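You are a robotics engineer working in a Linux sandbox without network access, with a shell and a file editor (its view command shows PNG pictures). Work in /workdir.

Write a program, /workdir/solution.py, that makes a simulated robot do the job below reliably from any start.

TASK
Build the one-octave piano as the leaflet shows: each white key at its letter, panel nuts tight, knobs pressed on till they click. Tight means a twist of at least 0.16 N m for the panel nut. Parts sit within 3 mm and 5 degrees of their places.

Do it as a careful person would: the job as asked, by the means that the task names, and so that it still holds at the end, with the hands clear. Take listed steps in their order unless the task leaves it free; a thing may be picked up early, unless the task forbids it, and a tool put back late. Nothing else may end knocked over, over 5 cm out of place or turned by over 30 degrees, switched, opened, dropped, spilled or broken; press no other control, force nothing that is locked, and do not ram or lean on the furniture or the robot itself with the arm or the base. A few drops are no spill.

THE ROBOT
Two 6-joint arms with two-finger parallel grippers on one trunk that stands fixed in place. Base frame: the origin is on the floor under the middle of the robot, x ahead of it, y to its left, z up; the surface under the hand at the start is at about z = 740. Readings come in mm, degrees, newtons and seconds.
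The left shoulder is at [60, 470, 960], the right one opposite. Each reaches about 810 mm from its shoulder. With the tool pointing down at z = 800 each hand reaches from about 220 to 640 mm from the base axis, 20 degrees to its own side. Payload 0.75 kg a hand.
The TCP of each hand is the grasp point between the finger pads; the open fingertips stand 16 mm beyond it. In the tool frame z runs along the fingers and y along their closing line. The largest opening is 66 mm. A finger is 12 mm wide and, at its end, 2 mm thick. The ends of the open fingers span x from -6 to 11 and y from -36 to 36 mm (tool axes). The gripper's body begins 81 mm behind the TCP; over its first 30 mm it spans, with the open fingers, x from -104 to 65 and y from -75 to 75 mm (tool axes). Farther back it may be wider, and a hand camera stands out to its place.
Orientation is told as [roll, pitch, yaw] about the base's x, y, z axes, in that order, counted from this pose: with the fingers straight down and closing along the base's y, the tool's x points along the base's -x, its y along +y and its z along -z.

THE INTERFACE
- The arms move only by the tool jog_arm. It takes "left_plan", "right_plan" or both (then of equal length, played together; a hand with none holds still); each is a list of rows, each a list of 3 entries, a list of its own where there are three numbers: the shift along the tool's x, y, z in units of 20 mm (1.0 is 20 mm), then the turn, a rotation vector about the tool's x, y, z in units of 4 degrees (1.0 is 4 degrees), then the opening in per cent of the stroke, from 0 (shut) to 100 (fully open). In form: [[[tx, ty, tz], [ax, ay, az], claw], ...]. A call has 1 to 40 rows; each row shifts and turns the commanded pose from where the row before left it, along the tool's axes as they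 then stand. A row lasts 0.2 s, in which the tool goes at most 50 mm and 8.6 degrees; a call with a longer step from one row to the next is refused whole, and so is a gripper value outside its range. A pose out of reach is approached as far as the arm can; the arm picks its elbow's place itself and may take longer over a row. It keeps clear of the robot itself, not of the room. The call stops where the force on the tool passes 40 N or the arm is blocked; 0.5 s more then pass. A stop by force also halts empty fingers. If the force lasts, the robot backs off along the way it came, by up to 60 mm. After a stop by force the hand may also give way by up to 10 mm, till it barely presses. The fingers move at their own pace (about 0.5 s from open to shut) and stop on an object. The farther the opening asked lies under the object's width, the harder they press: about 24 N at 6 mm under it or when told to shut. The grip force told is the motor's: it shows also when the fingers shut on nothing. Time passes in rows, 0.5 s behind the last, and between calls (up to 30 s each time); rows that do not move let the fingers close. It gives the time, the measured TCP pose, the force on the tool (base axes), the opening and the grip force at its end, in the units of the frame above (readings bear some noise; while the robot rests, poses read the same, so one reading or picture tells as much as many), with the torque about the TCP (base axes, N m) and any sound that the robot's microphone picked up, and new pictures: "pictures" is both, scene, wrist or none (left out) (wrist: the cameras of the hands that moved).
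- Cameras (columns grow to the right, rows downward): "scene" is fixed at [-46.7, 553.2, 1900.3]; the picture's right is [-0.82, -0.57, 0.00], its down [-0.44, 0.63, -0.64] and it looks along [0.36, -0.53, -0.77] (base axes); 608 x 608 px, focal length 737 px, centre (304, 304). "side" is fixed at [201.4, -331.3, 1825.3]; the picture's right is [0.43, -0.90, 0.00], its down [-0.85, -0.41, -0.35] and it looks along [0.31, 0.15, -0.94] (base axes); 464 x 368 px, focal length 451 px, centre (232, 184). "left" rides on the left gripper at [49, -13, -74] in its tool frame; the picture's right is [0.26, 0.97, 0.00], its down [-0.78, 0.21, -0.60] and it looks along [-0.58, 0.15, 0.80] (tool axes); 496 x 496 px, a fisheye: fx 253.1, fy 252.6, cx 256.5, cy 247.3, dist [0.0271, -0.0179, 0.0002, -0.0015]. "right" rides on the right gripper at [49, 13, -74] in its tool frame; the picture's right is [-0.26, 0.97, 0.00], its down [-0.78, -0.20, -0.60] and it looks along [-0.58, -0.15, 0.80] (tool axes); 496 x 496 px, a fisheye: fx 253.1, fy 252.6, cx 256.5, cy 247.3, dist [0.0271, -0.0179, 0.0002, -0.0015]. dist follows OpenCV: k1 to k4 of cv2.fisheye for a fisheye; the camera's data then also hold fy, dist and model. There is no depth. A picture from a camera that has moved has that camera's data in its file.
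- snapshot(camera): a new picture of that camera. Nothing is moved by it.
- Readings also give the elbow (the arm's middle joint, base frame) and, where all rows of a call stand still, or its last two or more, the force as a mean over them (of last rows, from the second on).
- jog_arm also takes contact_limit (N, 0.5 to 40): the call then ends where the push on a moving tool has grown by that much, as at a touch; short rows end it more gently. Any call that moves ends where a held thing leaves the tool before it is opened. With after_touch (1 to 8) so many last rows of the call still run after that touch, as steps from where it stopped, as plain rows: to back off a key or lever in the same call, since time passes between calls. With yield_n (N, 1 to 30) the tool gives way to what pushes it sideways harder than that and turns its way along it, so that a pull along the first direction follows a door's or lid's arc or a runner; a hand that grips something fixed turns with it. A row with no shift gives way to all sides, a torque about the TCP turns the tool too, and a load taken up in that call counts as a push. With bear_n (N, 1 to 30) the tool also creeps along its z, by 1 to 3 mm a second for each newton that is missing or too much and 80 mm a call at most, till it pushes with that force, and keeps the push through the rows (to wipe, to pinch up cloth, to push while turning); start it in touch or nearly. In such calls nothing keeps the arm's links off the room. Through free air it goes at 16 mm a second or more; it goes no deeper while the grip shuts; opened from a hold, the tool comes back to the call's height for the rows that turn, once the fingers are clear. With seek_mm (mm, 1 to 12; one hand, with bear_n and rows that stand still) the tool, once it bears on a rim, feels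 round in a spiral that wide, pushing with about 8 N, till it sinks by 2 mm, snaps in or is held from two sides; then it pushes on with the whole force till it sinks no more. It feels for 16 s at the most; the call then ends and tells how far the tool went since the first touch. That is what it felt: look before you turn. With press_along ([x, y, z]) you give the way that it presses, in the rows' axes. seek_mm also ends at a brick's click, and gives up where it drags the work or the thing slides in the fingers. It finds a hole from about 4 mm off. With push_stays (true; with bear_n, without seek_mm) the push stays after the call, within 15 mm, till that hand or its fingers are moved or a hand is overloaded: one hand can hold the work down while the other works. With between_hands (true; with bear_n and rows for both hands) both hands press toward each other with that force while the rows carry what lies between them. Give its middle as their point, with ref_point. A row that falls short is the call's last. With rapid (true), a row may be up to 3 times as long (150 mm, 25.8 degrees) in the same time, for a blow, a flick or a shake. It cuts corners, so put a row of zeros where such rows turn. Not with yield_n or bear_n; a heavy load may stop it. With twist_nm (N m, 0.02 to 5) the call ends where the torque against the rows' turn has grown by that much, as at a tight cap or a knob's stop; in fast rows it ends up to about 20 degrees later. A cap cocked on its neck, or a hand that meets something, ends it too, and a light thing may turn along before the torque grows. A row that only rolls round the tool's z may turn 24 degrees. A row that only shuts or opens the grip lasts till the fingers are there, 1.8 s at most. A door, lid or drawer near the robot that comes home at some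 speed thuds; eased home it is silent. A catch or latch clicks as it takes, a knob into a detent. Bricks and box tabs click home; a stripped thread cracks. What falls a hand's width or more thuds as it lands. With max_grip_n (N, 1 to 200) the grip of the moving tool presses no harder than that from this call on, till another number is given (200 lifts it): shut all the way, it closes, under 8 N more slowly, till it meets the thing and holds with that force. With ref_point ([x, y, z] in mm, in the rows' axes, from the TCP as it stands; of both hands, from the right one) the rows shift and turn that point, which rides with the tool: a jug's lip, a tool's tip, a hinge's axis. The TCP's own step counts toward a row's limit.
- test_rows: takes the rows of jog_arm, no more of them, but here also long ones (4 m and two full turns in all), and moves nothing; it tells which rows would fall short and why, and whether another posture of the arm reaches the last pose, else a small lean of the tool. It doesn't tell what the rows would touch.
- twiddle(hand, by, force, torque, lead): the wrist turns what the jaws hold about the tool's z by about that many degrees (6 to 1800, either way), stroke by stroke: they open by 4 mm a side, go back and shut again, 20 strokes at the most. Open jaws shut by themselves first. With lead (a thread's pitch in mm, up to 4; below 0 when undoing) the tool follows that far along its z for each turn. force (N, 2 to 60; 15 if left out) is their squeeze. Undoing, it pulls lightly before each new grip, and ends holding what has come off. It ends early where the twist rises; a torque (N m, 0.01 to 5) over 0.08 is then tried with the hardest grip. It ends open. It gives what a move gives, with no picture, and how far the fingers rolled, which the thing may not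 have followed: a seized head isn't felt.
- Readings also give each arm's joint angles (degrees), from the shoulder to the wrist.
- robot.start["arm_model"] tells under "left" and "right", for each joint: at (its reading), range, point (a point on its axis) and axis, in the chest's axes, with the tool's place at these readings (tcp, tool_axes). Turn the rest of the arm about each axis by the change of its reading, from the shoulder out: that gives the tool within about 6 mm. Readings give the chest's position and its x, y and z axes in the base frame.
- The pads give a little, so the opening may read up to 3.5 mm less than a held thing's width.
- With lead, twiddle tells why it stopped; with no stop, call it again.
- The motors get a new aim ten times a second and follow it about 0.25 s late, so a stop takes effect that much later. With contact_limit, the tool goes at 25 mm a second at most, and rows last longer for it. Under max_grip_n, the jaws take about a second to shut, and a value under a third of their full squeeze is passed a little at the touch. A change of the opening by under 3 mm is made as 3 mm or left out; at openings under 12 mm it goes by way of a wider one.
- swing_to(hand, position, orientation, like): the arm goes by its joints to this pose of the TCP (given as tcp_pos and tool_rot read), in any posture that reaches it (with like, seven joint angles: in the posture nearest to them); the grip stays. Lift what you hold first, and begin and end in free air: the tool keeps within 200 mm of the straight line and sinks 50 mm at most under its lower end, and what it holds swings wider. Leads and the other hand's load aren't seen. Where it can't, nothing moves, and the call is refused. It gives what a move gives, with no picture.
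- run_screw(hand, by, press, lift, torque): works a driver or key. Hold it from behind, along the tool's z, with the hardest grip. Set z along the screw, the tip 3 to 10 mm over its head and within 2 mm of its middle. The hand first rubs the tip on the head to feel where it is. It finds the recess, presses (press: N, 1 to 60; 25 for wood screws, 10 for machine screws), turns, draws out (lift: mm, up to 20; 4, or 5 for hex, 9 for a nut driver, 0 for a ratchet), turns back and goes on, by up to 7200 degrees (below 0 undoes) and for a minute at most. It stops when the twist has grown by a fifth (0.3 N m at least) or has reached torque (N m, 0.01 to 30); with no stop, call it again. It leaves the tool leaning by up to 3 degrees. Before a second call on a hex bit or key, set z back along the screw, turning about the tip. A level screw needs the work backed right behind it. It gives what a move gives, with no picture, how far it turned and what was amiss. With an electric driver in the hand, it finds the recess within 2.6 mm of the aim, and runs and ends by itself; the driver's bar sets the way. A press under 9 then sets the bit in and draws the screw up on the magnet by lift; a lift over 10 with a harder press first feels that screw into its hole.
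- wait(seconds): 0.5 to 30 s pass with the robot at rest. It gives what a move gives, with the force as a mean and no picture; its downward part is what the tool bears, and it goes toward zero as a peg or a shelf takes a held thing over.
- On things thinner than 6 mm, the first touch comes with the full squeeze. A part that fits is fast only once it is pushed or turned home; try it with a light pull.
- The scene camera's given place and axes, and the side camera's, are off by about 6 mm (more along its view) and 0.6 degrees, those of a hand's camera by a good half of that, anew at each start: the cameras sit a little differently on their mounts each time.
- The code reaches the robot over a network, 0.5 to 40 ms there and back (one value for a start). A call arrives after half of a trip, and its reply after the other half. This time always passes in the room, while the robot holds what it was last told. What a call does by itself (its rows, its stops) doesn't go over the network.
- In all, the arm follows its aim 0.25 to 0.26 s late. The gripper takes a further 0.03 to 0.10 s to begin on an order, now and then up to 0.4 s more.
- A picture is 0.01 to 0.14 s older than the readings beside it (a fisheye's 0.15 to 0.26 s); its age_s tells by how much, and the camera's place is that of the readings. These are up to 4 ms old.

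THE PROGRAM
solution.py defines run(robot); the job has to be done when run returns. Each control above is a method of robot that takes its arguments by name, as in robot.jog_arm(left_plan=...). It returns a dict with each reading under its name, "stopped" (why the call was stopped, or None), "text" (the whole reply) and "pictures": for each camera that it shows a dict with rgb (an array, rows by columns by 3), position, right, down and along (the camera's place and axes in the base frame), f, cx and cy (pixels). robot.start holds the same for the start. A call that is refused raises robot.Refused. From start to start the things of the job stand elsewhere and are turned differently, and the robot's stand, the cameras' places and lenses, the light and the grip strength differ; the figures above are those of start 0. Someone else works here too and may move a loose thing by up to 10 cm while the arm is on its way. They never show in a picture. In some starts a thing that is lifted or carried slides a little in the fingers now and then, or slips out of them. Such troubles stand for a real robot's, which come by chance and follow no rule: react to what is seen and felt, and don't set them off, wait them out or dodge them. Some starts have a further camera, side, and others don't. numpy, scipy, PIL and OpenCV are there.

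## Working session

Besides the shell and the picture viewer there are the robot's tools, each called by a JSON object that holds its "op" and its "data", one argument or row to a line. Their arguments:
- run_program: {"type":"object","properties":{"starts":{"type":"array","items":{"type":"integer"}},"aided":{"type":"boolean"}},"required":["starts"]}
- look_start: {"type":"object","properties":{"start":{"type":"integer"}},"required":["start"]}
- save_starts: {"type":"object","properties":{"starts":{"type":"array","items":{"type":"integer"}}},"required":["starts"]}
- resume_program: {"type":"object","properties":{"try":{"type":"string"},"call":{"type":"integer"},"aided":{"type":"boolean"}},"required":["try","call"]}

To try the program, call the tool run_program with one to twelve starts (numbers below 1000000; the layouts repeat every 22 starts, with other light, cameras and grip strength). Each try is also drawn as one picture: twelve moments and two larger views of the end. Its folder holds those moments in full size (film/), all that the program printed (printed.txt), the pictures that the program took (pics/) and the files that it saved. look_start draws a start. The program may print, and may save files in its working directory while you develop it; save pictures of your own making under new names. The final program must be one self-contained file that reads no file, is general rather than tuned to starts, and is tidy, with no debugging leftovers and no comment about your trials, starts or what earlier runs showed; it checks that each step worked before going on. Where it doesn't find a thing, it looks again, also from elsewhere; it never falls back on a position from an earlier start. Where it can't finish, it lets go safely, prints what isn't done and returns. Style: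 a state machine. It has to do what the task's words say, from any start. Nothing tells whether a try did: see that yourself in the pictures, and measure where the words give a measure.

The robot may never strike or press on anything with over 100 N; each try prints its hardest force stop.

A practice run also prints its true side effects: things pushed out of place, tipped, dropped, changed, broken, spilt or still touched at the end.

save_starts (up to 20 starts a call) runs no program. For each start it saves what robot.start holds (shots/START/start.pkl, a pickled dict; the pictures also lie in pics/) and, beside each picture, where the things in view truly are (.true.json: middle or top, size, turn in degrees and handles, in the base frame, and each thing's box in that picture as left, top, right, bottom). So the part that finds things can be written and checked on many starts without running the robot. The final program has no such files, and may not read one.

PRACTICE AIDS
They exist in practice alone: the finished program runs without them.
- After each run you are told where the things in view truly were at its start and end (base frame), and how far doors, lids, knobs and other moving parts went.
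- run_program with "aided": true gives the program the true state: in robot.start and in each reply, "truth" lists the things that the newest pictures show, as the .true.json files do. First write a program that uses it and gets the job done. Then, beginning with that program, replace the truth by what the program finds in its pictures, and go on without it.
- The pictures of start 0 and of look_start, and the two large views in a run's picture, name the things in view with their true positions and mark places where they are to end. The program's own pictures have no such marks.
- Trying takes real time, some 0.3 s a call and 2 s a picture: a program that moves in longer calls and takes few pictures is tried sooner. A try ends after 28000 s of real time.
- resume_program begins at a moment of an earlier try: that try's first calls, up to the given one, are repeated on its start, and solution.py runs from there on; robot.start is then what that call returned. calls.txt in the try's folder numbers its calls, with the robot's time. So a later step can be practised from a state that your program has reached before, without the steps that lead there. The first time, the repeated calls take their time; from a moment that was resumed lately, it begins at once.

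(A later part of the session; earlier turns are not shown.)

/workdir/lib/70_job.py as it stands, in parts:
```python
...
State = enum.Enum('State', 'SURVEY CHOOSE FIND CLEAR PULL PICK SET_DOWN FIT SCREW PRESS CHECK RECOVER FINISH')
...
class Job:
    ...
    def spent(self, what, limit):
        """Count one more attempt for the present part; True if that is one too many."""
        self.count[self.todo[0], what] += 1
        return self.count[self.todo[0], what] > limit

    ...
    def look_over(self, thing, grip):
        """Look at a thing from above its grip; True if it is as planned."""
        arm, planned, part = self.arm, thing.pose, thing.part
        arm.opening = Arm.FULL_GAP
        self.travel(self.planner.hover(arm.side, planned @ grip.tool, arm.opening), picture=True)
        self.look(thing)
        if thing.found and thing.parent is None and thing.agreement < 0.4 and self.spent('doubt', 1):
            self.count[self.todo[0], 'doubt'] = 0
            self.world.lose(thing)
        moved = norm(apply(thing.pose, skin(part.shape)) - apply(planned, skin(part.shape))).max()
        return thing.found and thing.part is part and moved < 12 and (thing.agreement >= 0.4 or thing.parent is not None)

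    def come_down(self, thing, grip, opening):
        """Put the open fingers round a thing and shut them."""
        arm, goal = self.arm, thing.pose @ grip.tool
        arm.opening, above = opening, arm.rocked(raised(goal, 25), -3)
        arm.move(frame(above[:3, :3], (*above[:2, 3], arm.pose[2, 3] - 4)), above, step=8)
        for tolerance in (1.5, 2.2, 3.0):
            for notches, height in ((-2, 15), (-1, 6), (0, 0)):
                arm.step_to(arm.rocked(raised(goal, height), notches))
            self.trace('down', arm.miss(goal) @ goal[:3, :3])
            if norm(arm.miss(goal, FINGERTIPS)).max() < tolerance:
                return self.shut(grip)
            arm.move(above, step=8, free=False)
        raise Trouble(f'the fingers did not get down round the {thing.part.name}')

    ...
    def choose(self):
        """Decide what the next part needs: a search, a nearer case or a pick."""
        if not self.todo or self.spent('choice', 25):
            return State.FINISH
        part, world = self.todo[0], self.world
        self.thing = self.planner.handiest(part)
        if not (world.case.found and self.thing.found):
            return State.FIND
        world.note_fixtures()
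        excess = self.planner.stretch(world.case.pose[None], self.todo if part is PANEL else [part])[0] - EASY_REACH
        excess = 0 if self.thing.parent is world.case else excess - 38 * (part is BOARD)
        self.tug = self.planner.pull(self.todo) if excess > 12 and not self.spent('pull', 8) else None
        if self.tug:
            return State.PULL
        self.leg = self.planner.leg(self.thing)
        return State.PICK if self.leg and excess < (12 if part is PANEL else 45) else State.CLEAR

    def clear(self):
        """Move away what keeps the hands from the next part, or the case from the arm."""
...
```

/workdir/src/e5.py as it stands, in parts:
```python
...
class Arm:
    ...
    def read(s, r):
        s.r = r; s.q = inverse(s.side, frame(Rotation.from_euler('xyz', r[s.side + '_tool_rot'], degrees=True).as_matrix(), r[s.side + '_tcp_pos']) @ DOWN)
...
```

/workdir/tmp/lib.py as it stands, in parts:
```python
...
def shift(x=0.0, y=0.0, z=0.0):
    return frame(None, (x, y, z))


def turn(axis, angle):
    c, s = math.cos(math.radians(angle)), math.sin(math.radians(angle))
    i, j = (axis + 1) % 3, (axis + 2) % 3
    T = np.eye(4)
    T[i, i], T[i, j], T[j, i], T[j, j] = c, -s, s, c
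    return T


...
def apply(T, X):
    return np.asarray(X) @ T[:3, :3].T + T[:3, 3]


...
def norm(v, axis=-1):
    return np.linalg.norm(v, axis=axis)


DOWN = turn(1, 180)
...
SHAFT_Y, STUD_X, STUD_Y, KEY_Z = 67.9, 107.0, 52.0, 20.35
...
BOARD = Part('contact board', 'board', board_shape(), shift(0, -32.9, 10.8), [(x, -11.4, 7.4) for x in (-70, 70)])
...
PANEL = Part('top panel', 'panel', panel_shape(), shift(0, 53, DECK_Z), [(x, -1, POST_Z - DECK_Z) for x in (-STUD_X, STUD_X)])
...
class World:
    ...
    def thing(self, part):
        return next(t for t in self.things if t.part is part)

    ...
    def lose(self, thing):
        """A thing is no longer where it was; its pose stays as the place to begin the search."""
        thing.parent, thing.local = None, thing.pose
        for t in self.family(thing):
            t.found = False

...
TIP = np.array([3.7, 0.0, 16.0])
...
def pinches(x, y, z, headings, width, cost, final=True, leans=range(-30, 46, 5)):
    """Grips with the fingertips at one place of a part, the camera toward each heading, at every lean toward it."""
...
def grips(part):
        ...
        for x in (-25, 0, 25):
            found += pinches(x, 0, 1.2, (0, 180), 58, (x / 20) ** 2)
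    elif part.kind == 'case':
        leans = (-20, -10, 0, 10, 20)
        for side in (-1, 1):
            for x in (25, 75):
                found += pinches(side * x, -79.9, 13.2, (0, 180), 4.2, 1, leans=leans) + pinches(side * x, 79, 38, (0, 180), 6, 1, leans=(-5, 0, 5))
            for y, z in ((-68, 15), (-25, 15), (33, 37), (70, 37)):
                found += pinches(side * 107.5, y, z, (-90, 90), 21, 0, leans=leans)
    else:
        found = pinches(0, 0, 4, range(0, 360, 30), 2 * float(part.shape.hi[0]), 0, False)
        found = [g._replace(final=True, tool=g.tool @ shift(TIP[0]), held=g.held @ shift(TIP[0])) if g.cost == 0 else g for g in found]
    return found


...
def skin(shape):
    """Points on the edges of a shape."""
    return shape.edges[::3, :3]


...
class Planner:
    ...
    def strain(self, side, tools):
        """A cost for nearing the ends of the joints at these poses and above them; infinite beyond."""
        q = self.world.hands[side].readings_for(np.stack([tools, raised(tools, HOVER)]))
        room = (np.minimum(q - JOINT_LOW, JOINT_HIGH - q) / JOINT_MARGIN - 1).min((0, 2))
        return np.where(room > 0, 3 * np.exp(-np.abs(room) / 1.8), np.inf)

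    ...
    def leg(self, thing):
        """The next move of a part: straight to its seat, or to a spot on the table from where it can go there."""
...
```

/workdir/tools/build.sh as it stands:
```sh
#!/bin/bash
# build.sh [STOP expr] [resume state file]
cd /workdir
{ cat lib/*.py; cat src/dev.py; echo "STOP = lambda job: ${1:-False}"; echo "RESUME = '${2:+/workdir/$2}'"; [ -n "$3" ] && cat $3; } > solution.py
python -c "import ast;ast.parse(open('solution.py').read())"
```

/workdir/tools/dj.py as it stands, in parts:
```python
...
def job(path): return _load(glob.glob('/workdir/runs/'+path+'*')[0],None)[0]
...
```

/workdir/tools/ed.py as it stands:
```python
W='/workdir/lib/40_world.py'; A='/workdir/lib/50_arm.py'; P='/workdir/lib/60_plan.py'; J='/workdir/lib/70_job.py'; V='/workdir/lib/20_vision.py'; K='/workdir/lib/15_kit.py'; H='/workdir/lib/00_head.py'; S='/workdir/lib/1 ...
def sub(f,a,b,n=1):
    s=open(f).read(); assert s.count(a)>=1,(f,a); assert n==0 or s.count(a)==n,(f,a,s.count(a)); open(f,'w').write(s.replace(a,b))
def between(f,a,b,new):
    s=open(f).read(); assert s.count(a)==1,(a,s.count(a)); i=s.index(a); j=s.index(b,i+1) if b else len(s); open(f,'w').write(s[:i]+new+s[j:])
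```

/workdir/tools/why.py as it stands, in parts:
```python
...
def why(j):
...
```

```bash
cd /workdir; cat > tmp/e.py <<'E'
exec(open('/workdir/tools/ed.py').read())
between(J,"        if thing.found and thing.parent is None and thing.agreement < 0.4","    def come_down(",'''        if thing.parent is None and thing.agreement < 0.4 and not self.spent('doubt', 1):
            self.world.lose(thing)
        return thing.found and thing.part is part and norm(apply(thing.pose, skin(part.shape)) - apply(planned, skin(part.shape))).max() < 12

''')
sub(P,'''                found += pinches(side * 107.5, y, z, (-90, 90), 21, 0, leans=leans)
''','''                found += pinches(side * 107.5, y, z, (-90, 90), 21, 0, leans=leans)
            found += pinches(side * STUD_X, STUD_Y, 57.5, (0, 90, 180, 270), 5, 5, leans=(0,))
''')
sub(J,'''        excess = 0 if self.thing.parent is world.case else excess - 38 * (part is BOARD)
''','''        excess = 0 if self.thing.parent is world.case else excess - 38 * (part is BOARD) + 6 * (part is PANEL)
''')
E
python tmp/e.py; cat > tmp/x.py <<'E'
exec(open('/workdir/tools/why.py').read().split("if __name__")[0])
for a in ('026_start10/state/1026_CHOOSE','026_start10/state/0995_CHOOSE','026_start18/state/0061_CHOOSE','026_start18/state/0050_CHOOSE'):
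    j=job(a); t0=time.time(); j.look_at=print
    st=j.choose(); 
    if st is State.CLEAR: print('clear'); st=j.clear()
    print(a,st,j.thing.part.name,j.tug and (apply(j.tug.grip.tool,TIP),j.tug.poses[-1][:2,3],len(j.tug.poses)),j.leg and j.leg.spot is not None and j.leg.spot[:2,3],time.time()-t0)
P=j.planner
for d in range(570,605,3): print(d,P.strain('right',np.array([shift(60+d*.8,-470+d*.6,740+55+4+16)@turn(2,30)@DOWN])),end=' ')
E
python tmp/x.py; sed -n '/def check/,/def recover/p' lib/70_job.py | head -5
```

```text
clear
026_start10/state/1026_CHOOSE State.PICK left nut None [ 415. -450.] 1.352487325668335
clear
026_start10/state/0995_CHOOSE State.PICK left nut None [ 415. -450.] 3.613785743713379
clear
026_start18/state/0061_CHOOSE State.PULL contact board (array([25., 79., 38.]), array([ 598.76, -153.71]), 4) None 13.642863035202026
026_start18/state/0050_CHOOSE State.PICK contact board None [ 440. -200.] 6.997199773788452
570 [0.45] 573 [0.56] 576 [0.71] 579 [0.91] 582 [1.18] 585 [1.59] 588 [2.23] 591 [inf] 594 [inf] 597 [inf] 600 [inf] 603 [inf]     def check(self):
        """See from above that the part is in its seat; go on with it if it is not, or not fast."""
        arm, thing, world = self.arm, self.thing, self.world
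        part, hand = thing.part, arm.pose
        arm.move(raised(hand, 14), step=7, free=False)
```

```bash
cd /workdir; tools/build.sh "_R.clock>3000"; timeout 300 python tools/mock.py 8 2>&1 | tail -12
```

```text
  mock: seated black key 1 at black key 5 [ 0.15 -0.12  0.29 -0.32 -0.16 -0.03]
  mock: seated top panel at top panel [-0.19 -0.18 -0.04 -0.03 -0.01  0.03]
left nut: the fingers shut to 0.0 mm
left nut: the fingers shut to 0.0 mm
left nut: the fingers shut to 0.0 mm
left nut: the fingers shut to 0.0 mm
left nut: the fingers shut to 0.0 mm
left nut: the fingers shut to 0.0 mm
left nut: the fingers shut to 0.0 mm
left nut: the fingers shut to 0.0 mm
left nut: the fingers shut to 0.0 mm
Not done: left nut, right nut, red knob, yellow knob, green knob
```

{"op": "run_program", "data": {
  "starts": [3,8,11,12,13,14,15,16,18,19,20,21],
  "aided": true
}}

```text
start 3: the program ran to its end; ended at 1424 s after 642 calls; force stops 0; side effects: none; picture: runs/027_start3/film.png
truly, at the start (base frame, mm): piano case middle [636.0, -152.0, 773.0], turned -93.0 degrees; contact board middle [482.0, -124.0, 745.0], turned -96.0 degrees; white piano key middle [599.0, -367.0, 752.0], turned -96.0 degrees; white piano key middle [400.0, 27.0, 752.0], turned -109.0 degrees; white piano key middle [622.0, 164.0, 752.0], turned -97.0 degrees; white piano key middle [582.0, -314.0, 752.0], turned -93.0 degrees; white piano key middle [432.0, -369.0, 752.0], turned -95.0 degrees; white piano key middle [744.0, 245.0, 752.0], turned -20.0 degrees; white piano key middle [418.0, -321.0, 752.0], turned -87.0 degrees; wide piano key middle [616.0, 39.0, 752.0], turned -85.0 degrees; black piano key middle [592.0, 100.0, 752.0], turned -77.0 degrees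; black piano key middle [480.0, 109.0, 752.0], turned -90.0 degrees; black piano key middle [719.0, -436.0, 752.0], turned 125.0 degrees; black piano key middle [449.0, 175.0, 752.0], turned -112.0 degrees; black piano key middle [601.0, -562.0, 752.0], turned 62.0 degrees; top panel middle [359.0, -169.0, 758.0], turned -94.0 degrees
truly, at the end (base frame, mm): piano case middle [507.0, -182.0, 773.0], turned -86.0 degrees; contact board middle [475.0, -184.0, 755.0], turned -86.0 degrees; white piano key middle [489.0, -101.0, 772.0], turned -85.0 degrees; white piano key middle [491.0, -125.0, 772.0], turned -86.0 degrees; white piano key middle [493.0, -148.0, 772.0], turned -85.0 degrees; white piano key middle [495.0, -171.0, 772.0], turned -86.0 degrees; white piano key middle [497.0, -194.0, 772.0], turned -86.0 degrees; white piano key middle [499.0, -218.0, 772.0], turned -86.0 degrees; white piano key middle [500.0, -242.0, 772.0], turned -86.0 degrees; wide piano key middle [502.0, -265.0, 772.0], turned -86.0 degrees; black piano key middle [516.0, -179.0, 772.0], turned -86.0 degrees; black piano key middle [512.0, -137.0, 772.0], turned -86.0 degrees; black piano key middle [518.0, -205.0, 772.0], turned -86.0 degrees; black piano key middle [510.0, -109.0, 772.0], turned -86.0 degrees; black piano key middle [486.0, -390.0, 746.0], turned 157.0 degrees; top panel middle [359.0, -169.0, 758.0], turned -94.0 degrees
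black key 1: the right arm was stopped (stopped in row 11 (right hand): the held thing left the tool; the commanded pose is now the measured one)
Not done: black key 5, top panel, left nut, right nut, red knob, yellow knob, green knob

start 8: the program ran to its end; ended at 1715 s after 859 calls; force stops 0; side effects: none; picture: runs/027_start8/film.png
truly, at the start (base frame, mm): piano case middle [539.0, -140.0, 773.0], turned -90.0 degrees; contact board middle [399.0, -130.0, 745.0], turned -84.0 degrees; white piano key middle [525.0, -360.0, 752.0], turned -106.0 degrees; white piano key middle [394.0, 38.0, 752.0], turned -81.0 degrees; white piano key middle [519.0, 173.0, 752.0], turned -106.0 degrees; white piano key middle [571.0, -301.0, 752.0], turned 86.0 degrees; white piano key middle [334.0, -373.0, 752.0], turned -88.0 degrees; white piano key middle [609.0, 279.0, 752.0], turned -39.0 degrees; white piano key middle [375.0, -320.0, 752.0], turned -84.0 degrees; wide piano key middle [554.0, 33.0, 752.0], turned -88.0 degrees; black piano key middle [593.0, 98.0, 752.0], turned -111.0 degrees; black piano key middle [359.0, 103.0, 752.0], turned -89.0 degrees; black piano key middle [616.0, -456.0, 752.0], turned -101.0 degrees; black piano key middle [387.0, 159.0, 752.0], turned -82.0 degrees; black piano key middle [551.0, -519.0, 752.0], turned -51.0 degrees; top panel middle [315.0, -158.0, 758.0], turned -94.0 degrees
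truly, at the end (base frame, mm): piano case middle [444.0, -232.0, 773.0], turned -103.0 degrees; contact board middle [412.0, -224.0, 755.0], turned -103.0 degrees; white piano key middle [452.0, -149.0, 772.0], turned -104.0 degrees; white piano key middle [447.0, -172.0, 772.0], turned -104.0 degrees; white piano key middle [442.0, -195.0, 772.0], turned -104.0 degrees; white piano key middle [437.0, -218.0, 772.0], turned -104.0 degrees; white piano key middle [431.0, -241.0, 772.0], turned -104.0 degrees; white piano key middle [426.0, -264.0, 772.0], turned -104.0 degrees; white piano key middle [420.0, -287.0, 772.0], turned -103.0 degrees; wide piano key middle [415.0, -310.0, 772.0], turned -103.0 degrees; black piano key middle [442.0, -283.0, 772.0], turned -103.0 degrees; black piano key middle [454.0, -231.0, 772.0], turned -103.0 degrees; black piano key middle [463.0, -191.0, 772.0], turned -103.0 degrees; black piano key middle [448.0, -257.0, 772.0], turned -104.0 degrees; black piano key middle [470.0, -163.0, 772.0], turned -103.0 degrees; top panel middle [496.0, -245.0, 790.0], turned -103.0 degrees
The piano is built.

start 11: the program ran to its end; ended at 1794 s after 903 calls; force stops 0; side effects: none; picture: runs/027_start11/film.png
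truly, at the start (base frame, mm): piano case middle [612.0, -119.0, 773.0], turned -84.0 degrees; contact board middle [449.0, -130.0, 745.0], turned -99.0 degrees; white piano key middle [570.0, -368.0, 752.0], turned -89.0 degrees; white piano key middle [413.0, -5.0, 752.0], turned -92.0 degrees; white piano key middle [661.0, 177.0, 752.0], turned -95.0 degrees; white piano key middle [640.0, -284.0, 752.0], turned -97.0 degrees; white piano key middle [418.0, -368.0, 752.0], turned -89.0 degrees; white piano key middle [572.0, 276.0, 752.0], turned 101.0 degrees; white piano key middle [423.0, -315.0, 752.0], turned -90.0 degrees; wide piano key middle [578.0, 38.0, 752.0], turned -89.0 degrees; black piano key middle [604.0, 105.0, 752.0], turned -114.0 degrees; black piano key middle [395.0, 75.0, 752.0], turned 62.0 degrees; black piano key middle [653.0, -490.0, 752.0], turned -19.0 degrees; black piano key middle [369.0, 147.0, 752.0], turned -102.0 degrees; black piano key middle [576.0, -488.0, 752.0], turned -139.0 degrees; top panel middle [350.0, -169.0, 758.0], turned -87.0 degrees
truly, at the end (base frame, mm): piano case middle [479.0, -232.0, 773.0], turned -89.0 degrees; contact board middle [447.0, -233.0, 755.0], turned -89.0 degrees; white piano key middle [467.0, -150.0, 772.0], turned -89.0 degrees; white piano key middle [467.0, -174.0, 772.0], turned -89.0 degrees; white piano key middle [467.0, -197.0, 772.0], turned -89.0 degrees; white piano key middle [468.0, -221.0, 772.0], turned -89.0 degrees; white piano key middle [468.0, -244.0, 772.0], turned -90.0 degrees; white piano key middle [468.0, -268.0, 772.0], turned -89.0 degrees; white piano key middle [469.0, -291.0, 772.0], turned -89.0 degrees; wide piano key middle [469.0, -315.0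, 772.0], turned -89.0 degrees; black piano key middle [488.0, -282.0, 772.0], turned -90.0 degrees; black piano key middle [488.0, -229.0, 772.0], turned -89.0 degrees; black piano key middle [487.0, -188.0, 772.0], turned -89.0 degrees; black piano key middle [488.0, -256.0, 772.0], turned -89.0 degrees; black piano key middle [487.0, -159.0, 772.0], turned -89.0 degrees; top panel middle [532.0, -231.0, 790.0], turned -89.0 degrees
The piano is built.

start 12: the program ran to its end; ended at 2428 s after 1250 calls; force stops 0; side effects: none; picture: runs/027_start12/film.png
truly, at the start (base frame, mm): piano case middle [615.0, -140.0, 773.0], turned 89.0 degrees; contact board middle [463.0, -135.0, 745.0], turned -83.0 degrees; white piano key middle [567.0, -371.0, 752.0], turned -91.0 degrees; white piano key middle [399.0, 53.0, 752.0], turned -91.0 degrees; white piano key middle [650.0, 158.0, 752.0], turned -95.0 degrees; white piano key middle [580.0, -300.0, 752.0], turned -80.0 degrees; white piano key middle [379.0, -364.0, 752.0], turned -89.0 degrees; white piano key middle [732.0, 249.0, 752.0], turned 127.0 degrees; white piano key middle [435.0, -316.0, 752.0], turned -89.0 degrees; wide piano key middle [580.0, 18.0, 752.0], turned -87.0 degrees; black piano key middle [648.0, 70.0, 752.0], turned -78.0 degrees; black piano key middle [489.0, 149.0, 752.0], turned 89.0 degrees; black piano key middle [691.0, -390.0, 752.0], turned 177.0 degrees; black piano key middle [493.0, 224.0, 752.0], turned -84.0 degrees; black piano key middle [601.0, -565.0, 752.0], turned -78.0 degrees; top panel middle [356.0, -166.0, 758.0], turned -78.0 degrees
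truly, at the end (base frame, mm): piano case middle [504.0, -177.0, 773.0], turned 98.0 degrees; contact board middle [536.0, -172.0, 755.0], turned 98.0 degrees; white piano key middle [527.0, -257.0, 772.0], turned 99.0 degrees; white piano key middle [523.0, -233.0, 772.0], turned 98.0 degrees; white piano key middle [520.0, -210.0, 772.0], turned 99.0 degrees; white piano key middle [517.0, -187.0, 772.0], turned 98.0 degrees; white piano key middle [514.0, -164.0, 772.0], turned 97.0 degrees; white piano key middle [510.0, -140.0, 772.0], turned 98.0 degrees; white piano key middle [506.0, -117.0, 772.0], turned 98.0 degrees; wide piano key middle [504.0, -94.0, 772.0], turned 98.0 degrees; black piano key middle [492.0, -155.0, 772.0], turned 98.0 degrees; black piano key middle [501.0, -222.0, 772.0], turned 99.0 degrees; black piano key middle [488.0, -128.0, 772.0], turned 98.0 degrees; black piano key middle [505.0, -250.0, 772.0], turned 98.0 degrees; black piano key middle [496.0, -182.0, 772.0], turned 98.0 degrees; top panel middle [452.0, -184.0, 790.0], turned 98.0 degrees
yellow knob: it does not go onto its pins
The piano is built.

start 13: the program ran to its end; ended at 1744 s after 858 calls; force stops 0; side effects: none; picture: runs/027_start13/film.png
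truly, at the start (base frame, mm): piano case middle [557.0, -152.0, 773.0], turned -85.0 degrees; contact board middle [398.0, -171.0, 745.0], turned -91.0 degrees; white piano key middle [625.0, -369.0, 752.0], turned 91.0 degrees; white piano key middle [344.0, 35.0, 752.0], turned -81.0 degrees; white piano key middle [662.0, 121.0, 752.0], turned -86.0 degrees; white piano key middle [521.0, -313.0, 752.0], turned -83.0 degrees; white piano key middle [381.0, -428.0, 752.0], turned -75.0 degrees; white piano key middle [431.0, 241.0, 752.0], turned 92.0 degrees; white piano key middle [358.0, -316.0, 752.0], turned -83.0 degrees; wide piano key middle [577.0, 28.0, 752.0], turned -69.0 degrees; black piano key middle [518.0, 116.0, 752.0], turned -93.0 degrees; black piano key middle [522.0, 164.0, 752.0], turned -83.0 degrees; black piano key middle [593.0, -457.0, 752.0], turned -111.0 degrees; black piano key middle [346.0, 147.0, 752.0], turned -126.0 degrees; black piano key middle [527.0, -567.0, 752.0], turned -3.0 degrees; top panel middle [312.0, -123.0, 758.0], turned -82.0 degrees
truly, at the end (base frame, mm): piano case middle [489.0, -215.0, 773.0], turned -71.0 degrees; contact board middle [459.0, -226.0, 755.0], turned -71.0 degrees; white piano key middle [452.0, -141.0, 772.0], turned -71.0 degrees; white piano key middle [460.0, -163.0, 772.0], turned -71.0 degrees; white piano key middle [467.0, -185.0, 772.0], turned -71.0 degrees; white piano key middle [475.0, -207.0, 772.0], turned -71.0 degrees; white piano key middle [483.0, -230.0, 772.0], turned -71.0 degrees; white piano key middle [490.0, -252.0, 772.0], turned -71.0 degrees; white piano key middle [498.0, -274.0, 772.0], turned -71.0 degrees; wide piano key middle [505.0, -297.0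, 772.0], turned -71.0 degrees; black piano key middle [514.0, -260.0, 772.0], turned -71.0 degrees; black piano key middle [505.0, -234.0, 772.0], turned -71.0 degrees; black piano key middle [483.0, -170.0, 772.0], turned -71.0 degrees; black piano key middle [497.0, -209.0, 772.0], turned -71.0 degrees; black piano key middle [474.0, -143.0, 772.0], turned -71.0 degrees; top panel middle [540.0, -198.0, 790.0], turned -71.0 degrees
The piano is built.

start 14: the program ran to its end; ended at 1813 s after 889 calls; force stops 0; side effects: none; picture: runs/027_start14/film.png
truly, at the start (base frame, mm): piano case middle [565.0, -138.0, 773.0], turned -83.0 degrees; contact board middle [412.0, -101.0, 745.0], turned -97.0 degrees; white piano key middle [527.0, -361.0, 752.0], turned -95.0 degrees; white piano key middle [386.0, 28.0, 752.0], turned -89.0 degrees; white piano key middle [623.0, 147.0, 752.0], turned 93.0 degrees; white piano key middle [518.0, -298.0, 752.0], turned -84.0 degrees; white piano key middle [377.0, -376.0, 752.0], turned -91.0 degrees; white piano key middle [652.0, 278.0, 752.0], turned 162.0 degrees; white piano key middle [372.0, -290.0, 752.0], turned -94.0 degrees; wide piano key middle [531.0, 39.0, 752.0], turned -94.0 degrees; black piano key middle [642.0, 101.0, 752.0], turned 93.0 degrees; black piano key middle [489.0, 102.0, 752.0], turned -74.0 degrees; black piano key middle [470.0, -476.0, 752.0], turned 100.0 degrees; black piano key middle [475.0, 238.0, 752.0], turned -153.0 degrees; black piano key middle [646.0, -382.0, 752.0], turned 54.0 degrees; top panel middle [307.0, -134.0, 758.0], turned -78.0 degrees
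truly, at the end (base frame, mm): piano case middle [448.0, -191.0, 773.0], turned -89.0 degrees; contact board middle [416.0, -193.0, 755.0], turned -88.0 degrees; white piano key middle [434.0, -109.0, 772.0], turned -88.0 degrees; white piano key middle [435.0, -133.0, 772.0], turned -88.0 degrees; white piano key middle [435.0, -156.0, 772.0], turned -89.0 degrees; white piano key middle [436.0, -180.0, 772.0], turned -89.0 degrees; white piano key middle [437.0, -203.0, 772.0], turned -89.0 degrees; white piano key middle [438.0, -227.0, 772.0], turned -89.0 degrees; white piano key middle [438.0, -250.0, 772.0], turned -89.0 degrees; wide piano key middle [439.0, -274.0, 772.0], turned -88.0 degrees; black piano key middle [458.0, -241.0, 772.0], turned -89.0 degrees; black piano key middle [458.0, -214.0, 772.0], turned -89.0 degrees; black piano key middle [456.0, -146.0, 772.0], turned -88.0 degrees; black piano key middle [457.0, -188.0, 772.0], turned -89.0 degrees; black piano key middle [455.0, -118.0, 772.0], turned -89.0 degrees; top panel middle [501.0, -190.0, 790.0], turned -88.0 degrees
The piano is built.

start 15: the program ran to its end; ended at 1238 s after 623 calls; force stops 0; side effects: none; picture: runs/027_start15/film.png
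truly, at the start (base frame, mm): piano case middle [609.0, -145.0, 773.0], turned -98.0 degrees; contact board middle [460.0, -193.0, 745.0], turned -95.0 degrees; white piano key middle [664.0, -408.0, 752.0], turned -99.0 degrees; white piano key middle [435.0, 32.0, 752.0], turned 90.0 degrees; white piano key middle [587.0, 129.0, 752.0], turned -93.0 degrees; white piano key middle [612.0, -318.0, 752.0], turned -75.0 degrees; white piano key middle [429.0, -370.0, 752.0], turned 86.0 degrees; white piano key middle [583.0, 224.0, 752.0], turned 112.0 degrees; white piano key middle [423.0, -315.0, 752.0], turned -90.0 degrees; wide piano key middle [636.0, 34.0, 752.0], turned -91.0 degrees; black piano key middle [642.0, 86.0, 752.0], turned -94.0 degrees; black piano key middle [434.0, 85.0, 752.0], turned -103.0 degrees; black piano key middle [668.0, -476.0, 752.0], turned 53.0 degrees; black piano key middle [453.0, 196.0, 752.0], turned -9.0 degrees; black piano key middle [553.0, -549.0, 752.0], turned 159.0 degrees; top panel middle [365.0, -159.0, 758.0], turned -87.0 degrees
truly, at the end (base frame, mm): piano case middle [497.0, -181.0, 773.0], turned -91.0 degrees; contact board middle [465.0, -182.0, 755.0], turned -91.0 degrees; white piano key middle [487.0, -99.0, 772.0], turned -90.0 degrees; white piano key middle [486.0, -123.0, 772.0], turned -91.0 degrees; white piano key middle [486.0, -146.0, 772.0], turned -91.0 degrees; white piano key middle [486.0, -169.0, 772.0], turned -91.0 degrees; white piano key middle [486.0, -193.0, 772.0], turned -91.0 degrees; white piano key middle [486.0, -216.0, 772.0], turned -91.0 degrees; white piano key middle [485.0, -240.0, 772.0], turned -91.0 degrees; wide piano key middle [485.0, -264.0, 772.0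], turned -91.0 degrees; black piano key middle [368.0, 33.0, 746.0], turned 89.0 degrees; black piano key middle [507.0, -205.0, 772.0], turned -91.0 degrees; black piano key middle [508.0, -108.0, 772.0], turned -91.0 degrees; black piano key middle [507.0, -178.0, 772.0], turned -91.0 degrees; black piano key middle [507.0, -137.0, 772.0], turned -90.0 degrees; top panel middle [365.0, -159.0, 758.0], turned -87.0 degrees
black key 5: the fingers shut to 0.0 mm
black key 5: the fingers shut to 0.0 mm
black key 5: the fingers shut to 0.0 mm
black key 5: the fingers shut to 0.0 mm
black key 5: the fingers shut to 0.0 mm
black key 5: the fingers shut to 0.0 mm
black key 5: the fingers shut to 0.0 mm
black key 5: the fingers shut to 0.0 mm
black key 5: the fingers shut to 0.0 mm
Not done: black key 5, top panel, left nut, right nut, red knob, yellow knob, green knob

start 16: the program ran to its end; ended at 1648 s after 853 calls; force stops 0; side effects: none; picture: runs/027_start16/film.png
truly, at the start (base frame, mm): piano case middle [557.0, -187.0, 773.0], turned -102.0 degrees; contact board middle [390.0, -192.0, 745.0], turned 85.0 degrees; white piano key middle [592.0, -420.0, 752.0], turned -104.0 degrees; white piano key middle [351.0, -21.0, 752.0], turned -83.0 degrees; white piano key middle [595.0, 127.0, 752.0], turned 120.0 degrees; white piano key middle [564.0, -355.0, 752.0], turned -94.0 degrees; white piano key middle [432.0, -430.0, 752.0], turned -86.0 degrees; white piano key middle [546.0, 209.0, 752.0], turned -81.0 degrees; white piano key middle [331.0, -350.0, 752.0], turned -96.0 degrees; wide piano key middle [567.0, -19.0, 752.0], turned -96.0 degrees; black piano key middle [602.0, 41.0, 752.0], turned -89.0 degrees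; black piano key middle [370.0, 39.0, 752.0], turned -104.0 degrees; black piano key middle [550.0, -506.0, 752.0], turned -108.0 degrees; black piano key middle [345.0, 101.0, 752.0], turned -67.0 degrees; black piano key middle [649.0, -594.0, 752.0], turned -132.0 degrees; top panel middle [315.0, -196.0, 758.0], turned -90.0 degrees
truly, at the end (base frame, mm): piano case middle [467.0, -239.0, 773.0], turned -108.0 degrees; contact board middle [437.0, -229.0, 755.0], turned -108.0 degrees; white piano key middle [482.0, -156.0, 772.0], turned -108.0 degrees; white piano key middle [475.0, -178.0, 772.0], turned -108.0 degrees; white piano key middle [468.0, -201.0, 772.0], turned -108.0 degrees; white piano key middle [461.0, -223.0, 772.0], turned -109.0 degrees; white piano key middle [453.0, -246.0, 772.0], turned -108.0 degrees; white piano key middle [446.0, -268.0, 772.0], turned -109.0 degrees; white piano key middle [439.0, -291.0, 772.0], turned -108.0 degrees; wide piano key middle [432.0, -313.0, 772.0], turned -108.0 degrees; black piano key middle [461.0, -289.0, 772.0], turned -108.0 degrees; black piano key middle [489.0, -198.0, 772.0], turned -108.0 degrees; black piano key middle [498.0, -171.0, 772.0], turned -108.0 degrees; black piano key middle [469.0, -263.0, 772.0], turned -108.0 degrees; black piano key middle [477.0, -238.0, 772.0], turned -108.0 degrees; top panel middle [518.0, -255.0, 790.0], turned -108.0 degrees
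The piano is built.

start 18: the program ran to its end; ended at 2067 s after 1007 calls; force stops 0; side effects: none; picture: runs/027_start18/film.png
truly, at the start (base frame, mm): piano case middle [593.0, -129.0, 773.0], turned 82.0 degrees; contact board middle [456.0, -150.0, 745.0], turned -91.0 degrees; white piano key middle [623.0, -377.0, 752.0], turned -88.0 degrees; white piano key middle [431.0, 52.0, 752.0], turned -88.0 degrees; white piano key middle [612.0, 149.0, 752.0], turned -99.0 degrees; white piano key middle [600.0, -309.0, 752.0], turned -76.0 degrees; white piano key middle [428.0, -398.0, 752.0], turned -103.0 degrees; white piano key middle [726.0, 245.0, 752.0], turned 178.0 degrees; white piano key middle [408.0, -311.0, 752.0], turned -92.0 degrees; wide piano key middle [610.0, 30.0, 752.0], turned -94.0 degrees; black piano key middle [580.0, 93.0, 752.0], turned -107.0 degrees; black piano key middle [405.0, 97.0, 752.0], turned -90.0 degrees; black piano key middle [610.0, -444.0, 752.0], turned -104.0 degrees; black piano key middle [479.0, 140.0, 752.0], turned -83.0 degrees; black piano key middle [523.0, -550.0, 752.0], turned 69.0 degrees; top panel middle [371.0, -151.0, 758.0], turned -98.0 degrees
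truly, at the end (base frame, mm): piano case middle [515.0, -206.0, 773.0], turned 106.0 degrees; contact board middle [546.0, -197.0, 755.0], turned 106.0 degrees; white piano key middle [548.0, -282.0, 772.0], turned 106.0 degrees; white piano key middle [541.0, -259.0, 772.0], turned 106.0 degrees; white piano key middle [535.0, -237.0, 772.0], turned 106.0 degrees; white piano key middle [529.0, -214.0, 772.0], turned 106.0 degrees; white piano key middle [522.0, -191.0, 772.0], turned 106.0 degrees; white piano key middle [516.0, -168.0, 772.0], turned 106.0 degrees; white piano key middle [510.0, -146.0, 772.0], turned 106.0 degrees; wide piano key middle [503.0, -123.0, 772.0], turned 106.0 degrees; black piano key middle [493.0, -160.0, 772.0], turned 106.0 degrees; black piano key middle [507.0, -211.0, 772.0], turned 106.0 degrees; black piano key middle [526.0, -279.0, 772.0], turned 106.0 degrees; black piano key middle [500.0, -185.0, 772.0], turned 106.0 degrees; black piano key middle [518.0, -251.0, 772.0], turned 106.0 degrees; top panel middle [465.0, -220.0, 790.0], turned 106.0 degrees
contact board: the fingers did not get down round the contact board
contact board: the fingers did not get down round the contact board
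The piano is built.

start 19: the program ran to its end; ended at 1774 s after 886 calls; force stops 0; side effects: none; picture: runs/027_start19/film.png
truly, at the start (base frame, mm): piano case middle [600.0, -135.0, 773.0], turned -96.0 degrees; contact board middle [461.0, -180.0, 745.0], turned -87.0 degrees; white piano key middle [609.0, -366.0, 752.0], turned -92.0 degrees; white piano key middle [381.0, 9.0, 752.0], turned -99.0 degrees; white piano key middle [589.0, 159.0, 752.0], turned -87.0 degrees; white piano key middle [594.0, -302.0, 752.0], turned -92.0 degrees; white piano key middle [406.0, -362.0, 752.0], turned -100.0 degrees; white piano key middle [530.0, 260.0, 752.0], turned 33.0 degrees; white piano key middle [379.0, -308.0, 752.0], turned -87.0 degrees; wide piano key middle [604.0, 36.0, 752.0], turned -96.0 degrees; black piano key middle [627.0, 77.0, 752.0], turned -89.0 degrees; black piano key middle [443.0, 64.0, 752.0], turned -76.0 degrees; black piano key middle [589.0, -413.0, 752.0], turned -78.0 degrees; black piano key middle [392.0, 131.0, 752.0], turned -80.0 degrees; black piano key middle [750.0, -422.0, 752.0], turned 79.0 degrees; top panel middle [349.0, -158.0, 758.0], turned -94.0 degrees
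truly, at the end (base frame, mm): piano case middle [465.0, -251.0, 773.0], turned -99.0 degrees; contact board middle [434.0, -246.0, 755.0], turned -99.0 degrees; white piano key middle [467.0, -167.0, 772.0], turned -100.0 degrees; white piano key middle [464.0, -190.0, 772.0], turned -100.0 degrees; white piano key middle [461.0, -214.0, 772.0], turned -100.0 degrees; white piano key middle [457.0, -237.0, 772.0], turned -100.0 degrees; white piano key middle [453.0, -260.0, 772.0], turned -100.0 degrees; white piano key middle [449.0, -283.0, 772.0], turned -100.0 degrees; white piano key middle [446.0, -307.0, 772.0], turned -100.0 degrees; wide piano key middle [442.0, -330.0, 772.0], turned -100.0 degrees; black piano key middle [466.0, -301.0, 772.0], turned -100.0 degrees; black piano key middle [481.0, -208.0, 772.0], turned -99.0 degrees; black piano key middle [486.0, -180.0, 772.0], turned -99.0 degrees; black piano key middle [475.0, -249.0, 772.0], turned -100.0 degrees; black piano key middle [471.0, -275.0, 772.0], turned -99.0 degrees; top panel middle [518.0, -260.0, 790.0], turned -100.0 degrees
The piano is built.

start 20: the program ran to its end; ended at 1916 s after 925 calls; force stops 0; side effects: none; picture: runs/027_start20/film.png
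truly, at the start (base frame, mm): piano case middle [552.0, -115.0, 773.0], turned -88.0 degrees; contact board middle [402.0, -91.0, 745.0], turned -88.0 degrees; white piano key middle [601.0, -369.0, 752.0], turned -95.0 degrees; white piano key middle [337.0, 44.0, 752.0], turned -89.0 degrees; white piano key middle [531.0, 194.0, 752.0], turned 78.0 degrees; white piano key middle [644.0, -300.0, 752.0], turned 87.0 degrees; white piano key middle [374.0, -376.0, 752.0], turned -79.0 degrees; white piano key middle [511.0, 282.0, 752.0], turned -53.0 degrees; white piano key middle [445.0, -312.0, 752.0], turned -99.0 degrees; wide piano key middle [519.0, 45.0, 752.0], turned -89.0 degrees; black piano key middle [498.0, 110.0, 752.0], turned -76.0 degrees; black piano key middle [355.0, 101.0, 752.0], turned -98.0 degrees; black piano key middle [537.0, -451.0, 752.0], turned -121.0 degrees; black piano key middle [367.0, 152.0, 752.0], turned -70.0 degrees; black piano key middle [630.0, -559.0, 752.0], turned -29.0 degrees; top panel middle [308.0, -115.0, 758.0], turned -92.0 degrees
truly, at the end (base frame, mm): piano case middle [426.0, -188.0, 773.0], turned -99.0 degrees; contact board middle [395.0, -182.0, 755.0], turned -99.0 degrees; white piano key middle [429.0, -104.0, 772.0], turned -100.0 degrees; white piano key middle [425.0, -127.0, 772.0], turned -100.0 degrees; white piano key middle [421.0, -151.0, 772.0], turned -99.0 degrees; white piano key middle [417.0, -174.0, 772.0], turned -100.0 degrees; white piano key middle [414.0, -197.0, 772.0], turned -100.0 degrees; white piano key middle [409.0, -220.0, 772.0], turned -100.0 degrees; white piano key middle [406.0, -244.0, 772.0], turned -100.0 degrees; wide piano key middle [402.0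, -267.0, 772.0], turned -100.0 degrees; black piano key middle [432.0, -212.0, 772.0], turned -99.0 degrees; black piano key middle [435.0, -186.0, 772.0], turned -99.0 degrees; black piano key middle [447.0, -117.0, 772.0], turned -100.0 degrees; black piano key middle [443.0, -145.0, 772.0], turned -99.0 degrees; black piano key middle [427.0, -239.0, 772.0], turned -100.0 degrees; top panel middle [478.0, -196.0, 790.0], turned -100.0 degrees
The piano is built.

start 21: the program ran to its end; ended at 1816 s after 896 calls; force stops 0; side effects: none; picture: runs/027_start21/film.png
truly, at the start (base frame, mm): piano case middle [558.0, -128.0, 773.0], turned -82.0 degrees; contact board middle [402.0, -105.0, 745.0], turned -89.0 degrees; white piano key middle [558.0, -358.0, 752.0], turned -87.0 degrees; white piano key middle [365.0, 34.0, 752.0], turned -92.0 degrees; white piano key middle [531.0, 124.0, 752.0], turned -88.0 degrees; white piano key middle [543.0, -297.0, 752.0], turned -78.0 degrees; white piano key middle [373.0, -367.0, 752.0], turned -89.0 degrees; white piano key middle [705.0, 118.0, 752.0], turned 108.0 degrees; white piano key middle [390.0, -301.0, 752.0], turned 92.0 degrees; wide piano key middle [584.0, 44.0, 752.0], turned -93.0 degrees; black piano key middle [555.0, 82.0, 752.0], turned -90.0 degrees; black piano key middle [316.0, 73.0, 752.0], turned -90.0 degrees; black piano key middle [559.0, -462.0, 752.0], turned -63.0 degrees; black piano key middle [367.0, 171.0, 752.0], turned 2.0 degrees; black piano key middle [419.0, -525.0, 752.0], turned 84.0 degrees; top panel middle [316.0, -124.0, 758.0], turned -93.0 degrees
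truly, at the end (base frame, mm): piano case middle [467.0, -214.0, 773.0], turned -79.0 degrees; contact board middle [436.0, -221.0, 755.0], turned -78.0 degrees; white piano key middle [441.0, -135.0, 772.0], turned -79.0 degrees; white piano key middle [445.0, -158.0, 772.0], turned -79.0 degrees; white piano key middle [450.0, -181.0, 772.0], turned -79.0 degrees; white piano key middle [455.0, -204.0, 772.0], turned -79.0 degrees; white piano key middle [459.0, -227.0, 772.0], turned -79.0 degrees; white piano key middle [464.0, -250.0, 772.0], turned -79.0 degrees; white piano key middle [468.0, -274.0, 772.0], turned -79.0 degrees; wide piano key middle [473.0, -297.0, 772.0], turned -79.0 degrees; black piano key middle [487.0, -261.0, 772.0], turned -79.0 degrees; black piano key middle [467.0, -168.0, 772.0], turned -79.0 degrees; black piano key middle [462.0, -140.0, 772.0], turned -79.0 degrees; black piano key middle [481.0, -235.0, 772.0], turned -79.0 degrees; black piano key middle [476.0, -209.0, 772.0], turned -79.0 degrees; top panel middle [520.0, -204.0, 790.0], turned -79.0 degrees
The piano is built.
```

```bash
cd /workdir; python tools/st.py 027
```

```text
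start3 642/1424s  real 1536 s, cpu 138 s :: pull board pull pull C D*2 > E F*2 G > A B > W > b1 {397 (held thing left tool} > b1 > b2 > b3 [535 -black key 4] FIND535 > b4 FIND582
start8 859/1716s  real 1985 s, cpu 102 s :: board pull C D > E F G > A B > W pull b1 b2 > b3 > b4 > b5 pull panel leftN tw0.21 rightN tw0.17 tw0.10 tw0.23 red yellow > green
start11 903/1794s  real 2033 s, cpu 110 s :: board pull pull C D > E > F*2 G > A B > W b1 b2 > b3 > b4 > b5*2 pull pull pull panel leftN tw0.26 rightN tw0.31 red yellow > green
start12 1250/2428s  real 2549 s, cpu 181 s :: pull board pull C D*2 > E F G > A pull B > W > b1*2 > b2*3 > b3 > > b4*2 b4 b4 b4*2 b4 [691 -black key 5] b4*2 b4*3 FIND778 b5 panel leftN tw0.28 rightN tw0.28 red yellow*6 {1100 it does not go onto its pins} > yellow*6 > green*6
start13 858/1744s  real 1921 s, cpu 102 s :: board pull C D > E F G > A B > W pull b1 b2 > b3 b3 > b4 > b5 panel leftN tw0.25 rightN tw0.24 red yellow > green
start14 889/1813s  real 1955 s, cpu 113 s :: board pull pull C D > E F G > A B > W b1 b2*2 > b3 > b4 [494 -black key 5] FIND494 > b5*2 pull pull panel leftN tw0.24 rightN tw0.21 red yellow > green
start15 623/1238s  real 1270 s, cpu 87 s :: board pull pull C D > E*2 > F G > A B > W b1 b2 > b3 > b4 > [534 -black key 5] FIND534 {546 fingers shut to 0.0 mm} {558 fingers shut to 0.0 mm} {566 fingers shut to 0.0 mm} {574 fingers shut to 0.0 mm} {586 fingers shut to 0.0 mm} {594 fingers shut to 0.0 mm} {604 fingers shut to 0.0 mm} {612 fingers shut to 0.0 mm} {620 fingers shut to 0.0 mm}
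start16 853/1648s  real 1901 s, cpu 102 s :: board pull C D*2 > E F G > A*2 B > W b1 b2 b3 b4*2 > b5 pull pull panel leftN tw0.22 rightN tw0.25 > red yellow > green
start18 1007/2067s  real 2133 s, cpu 141 s :: pull {66 fingers did not get down round contact board} {82 fingers did not get down round contact board} board pull C > D*2 > E > F*3 G > A B pull > W*2 b1*2 b1 b2 > b3 > b4 > b5 panel leftN tw0.19 tw0.27 rightN tw0.21 red*3 yellow > green
start19 886/1774s  real 2034 s, cpu 110 s :: board pull pull C D > E F G > A B > W b1 b2 > b3 > b4 > b5 pull pull panel leftN*2 tw0.23 rightN tw0.24 red*5 yellow > green
start20 925/1916s  real 1989 s, cpu 123 s :: [15 -black key 3 +red knob] board pull pull C D > E [180 -key F] FIND180 > F G > A B > W b1 > b2 > b3*2 > b4 [544 -black key 5] FIND544 > b5 pull > pull panel leftN tw0.24 rightN tw0.25 red yellow > green*2
start21 896/1816s  real 1960 s, cpu 102 s :: board pull C D > E F*2 [185 -left nut] G > A B > W pull b1 b2 b3*3 > b4 > b5 pull panel leftN tw0.25 rightN tw0.25 red yellow*2 > green
```

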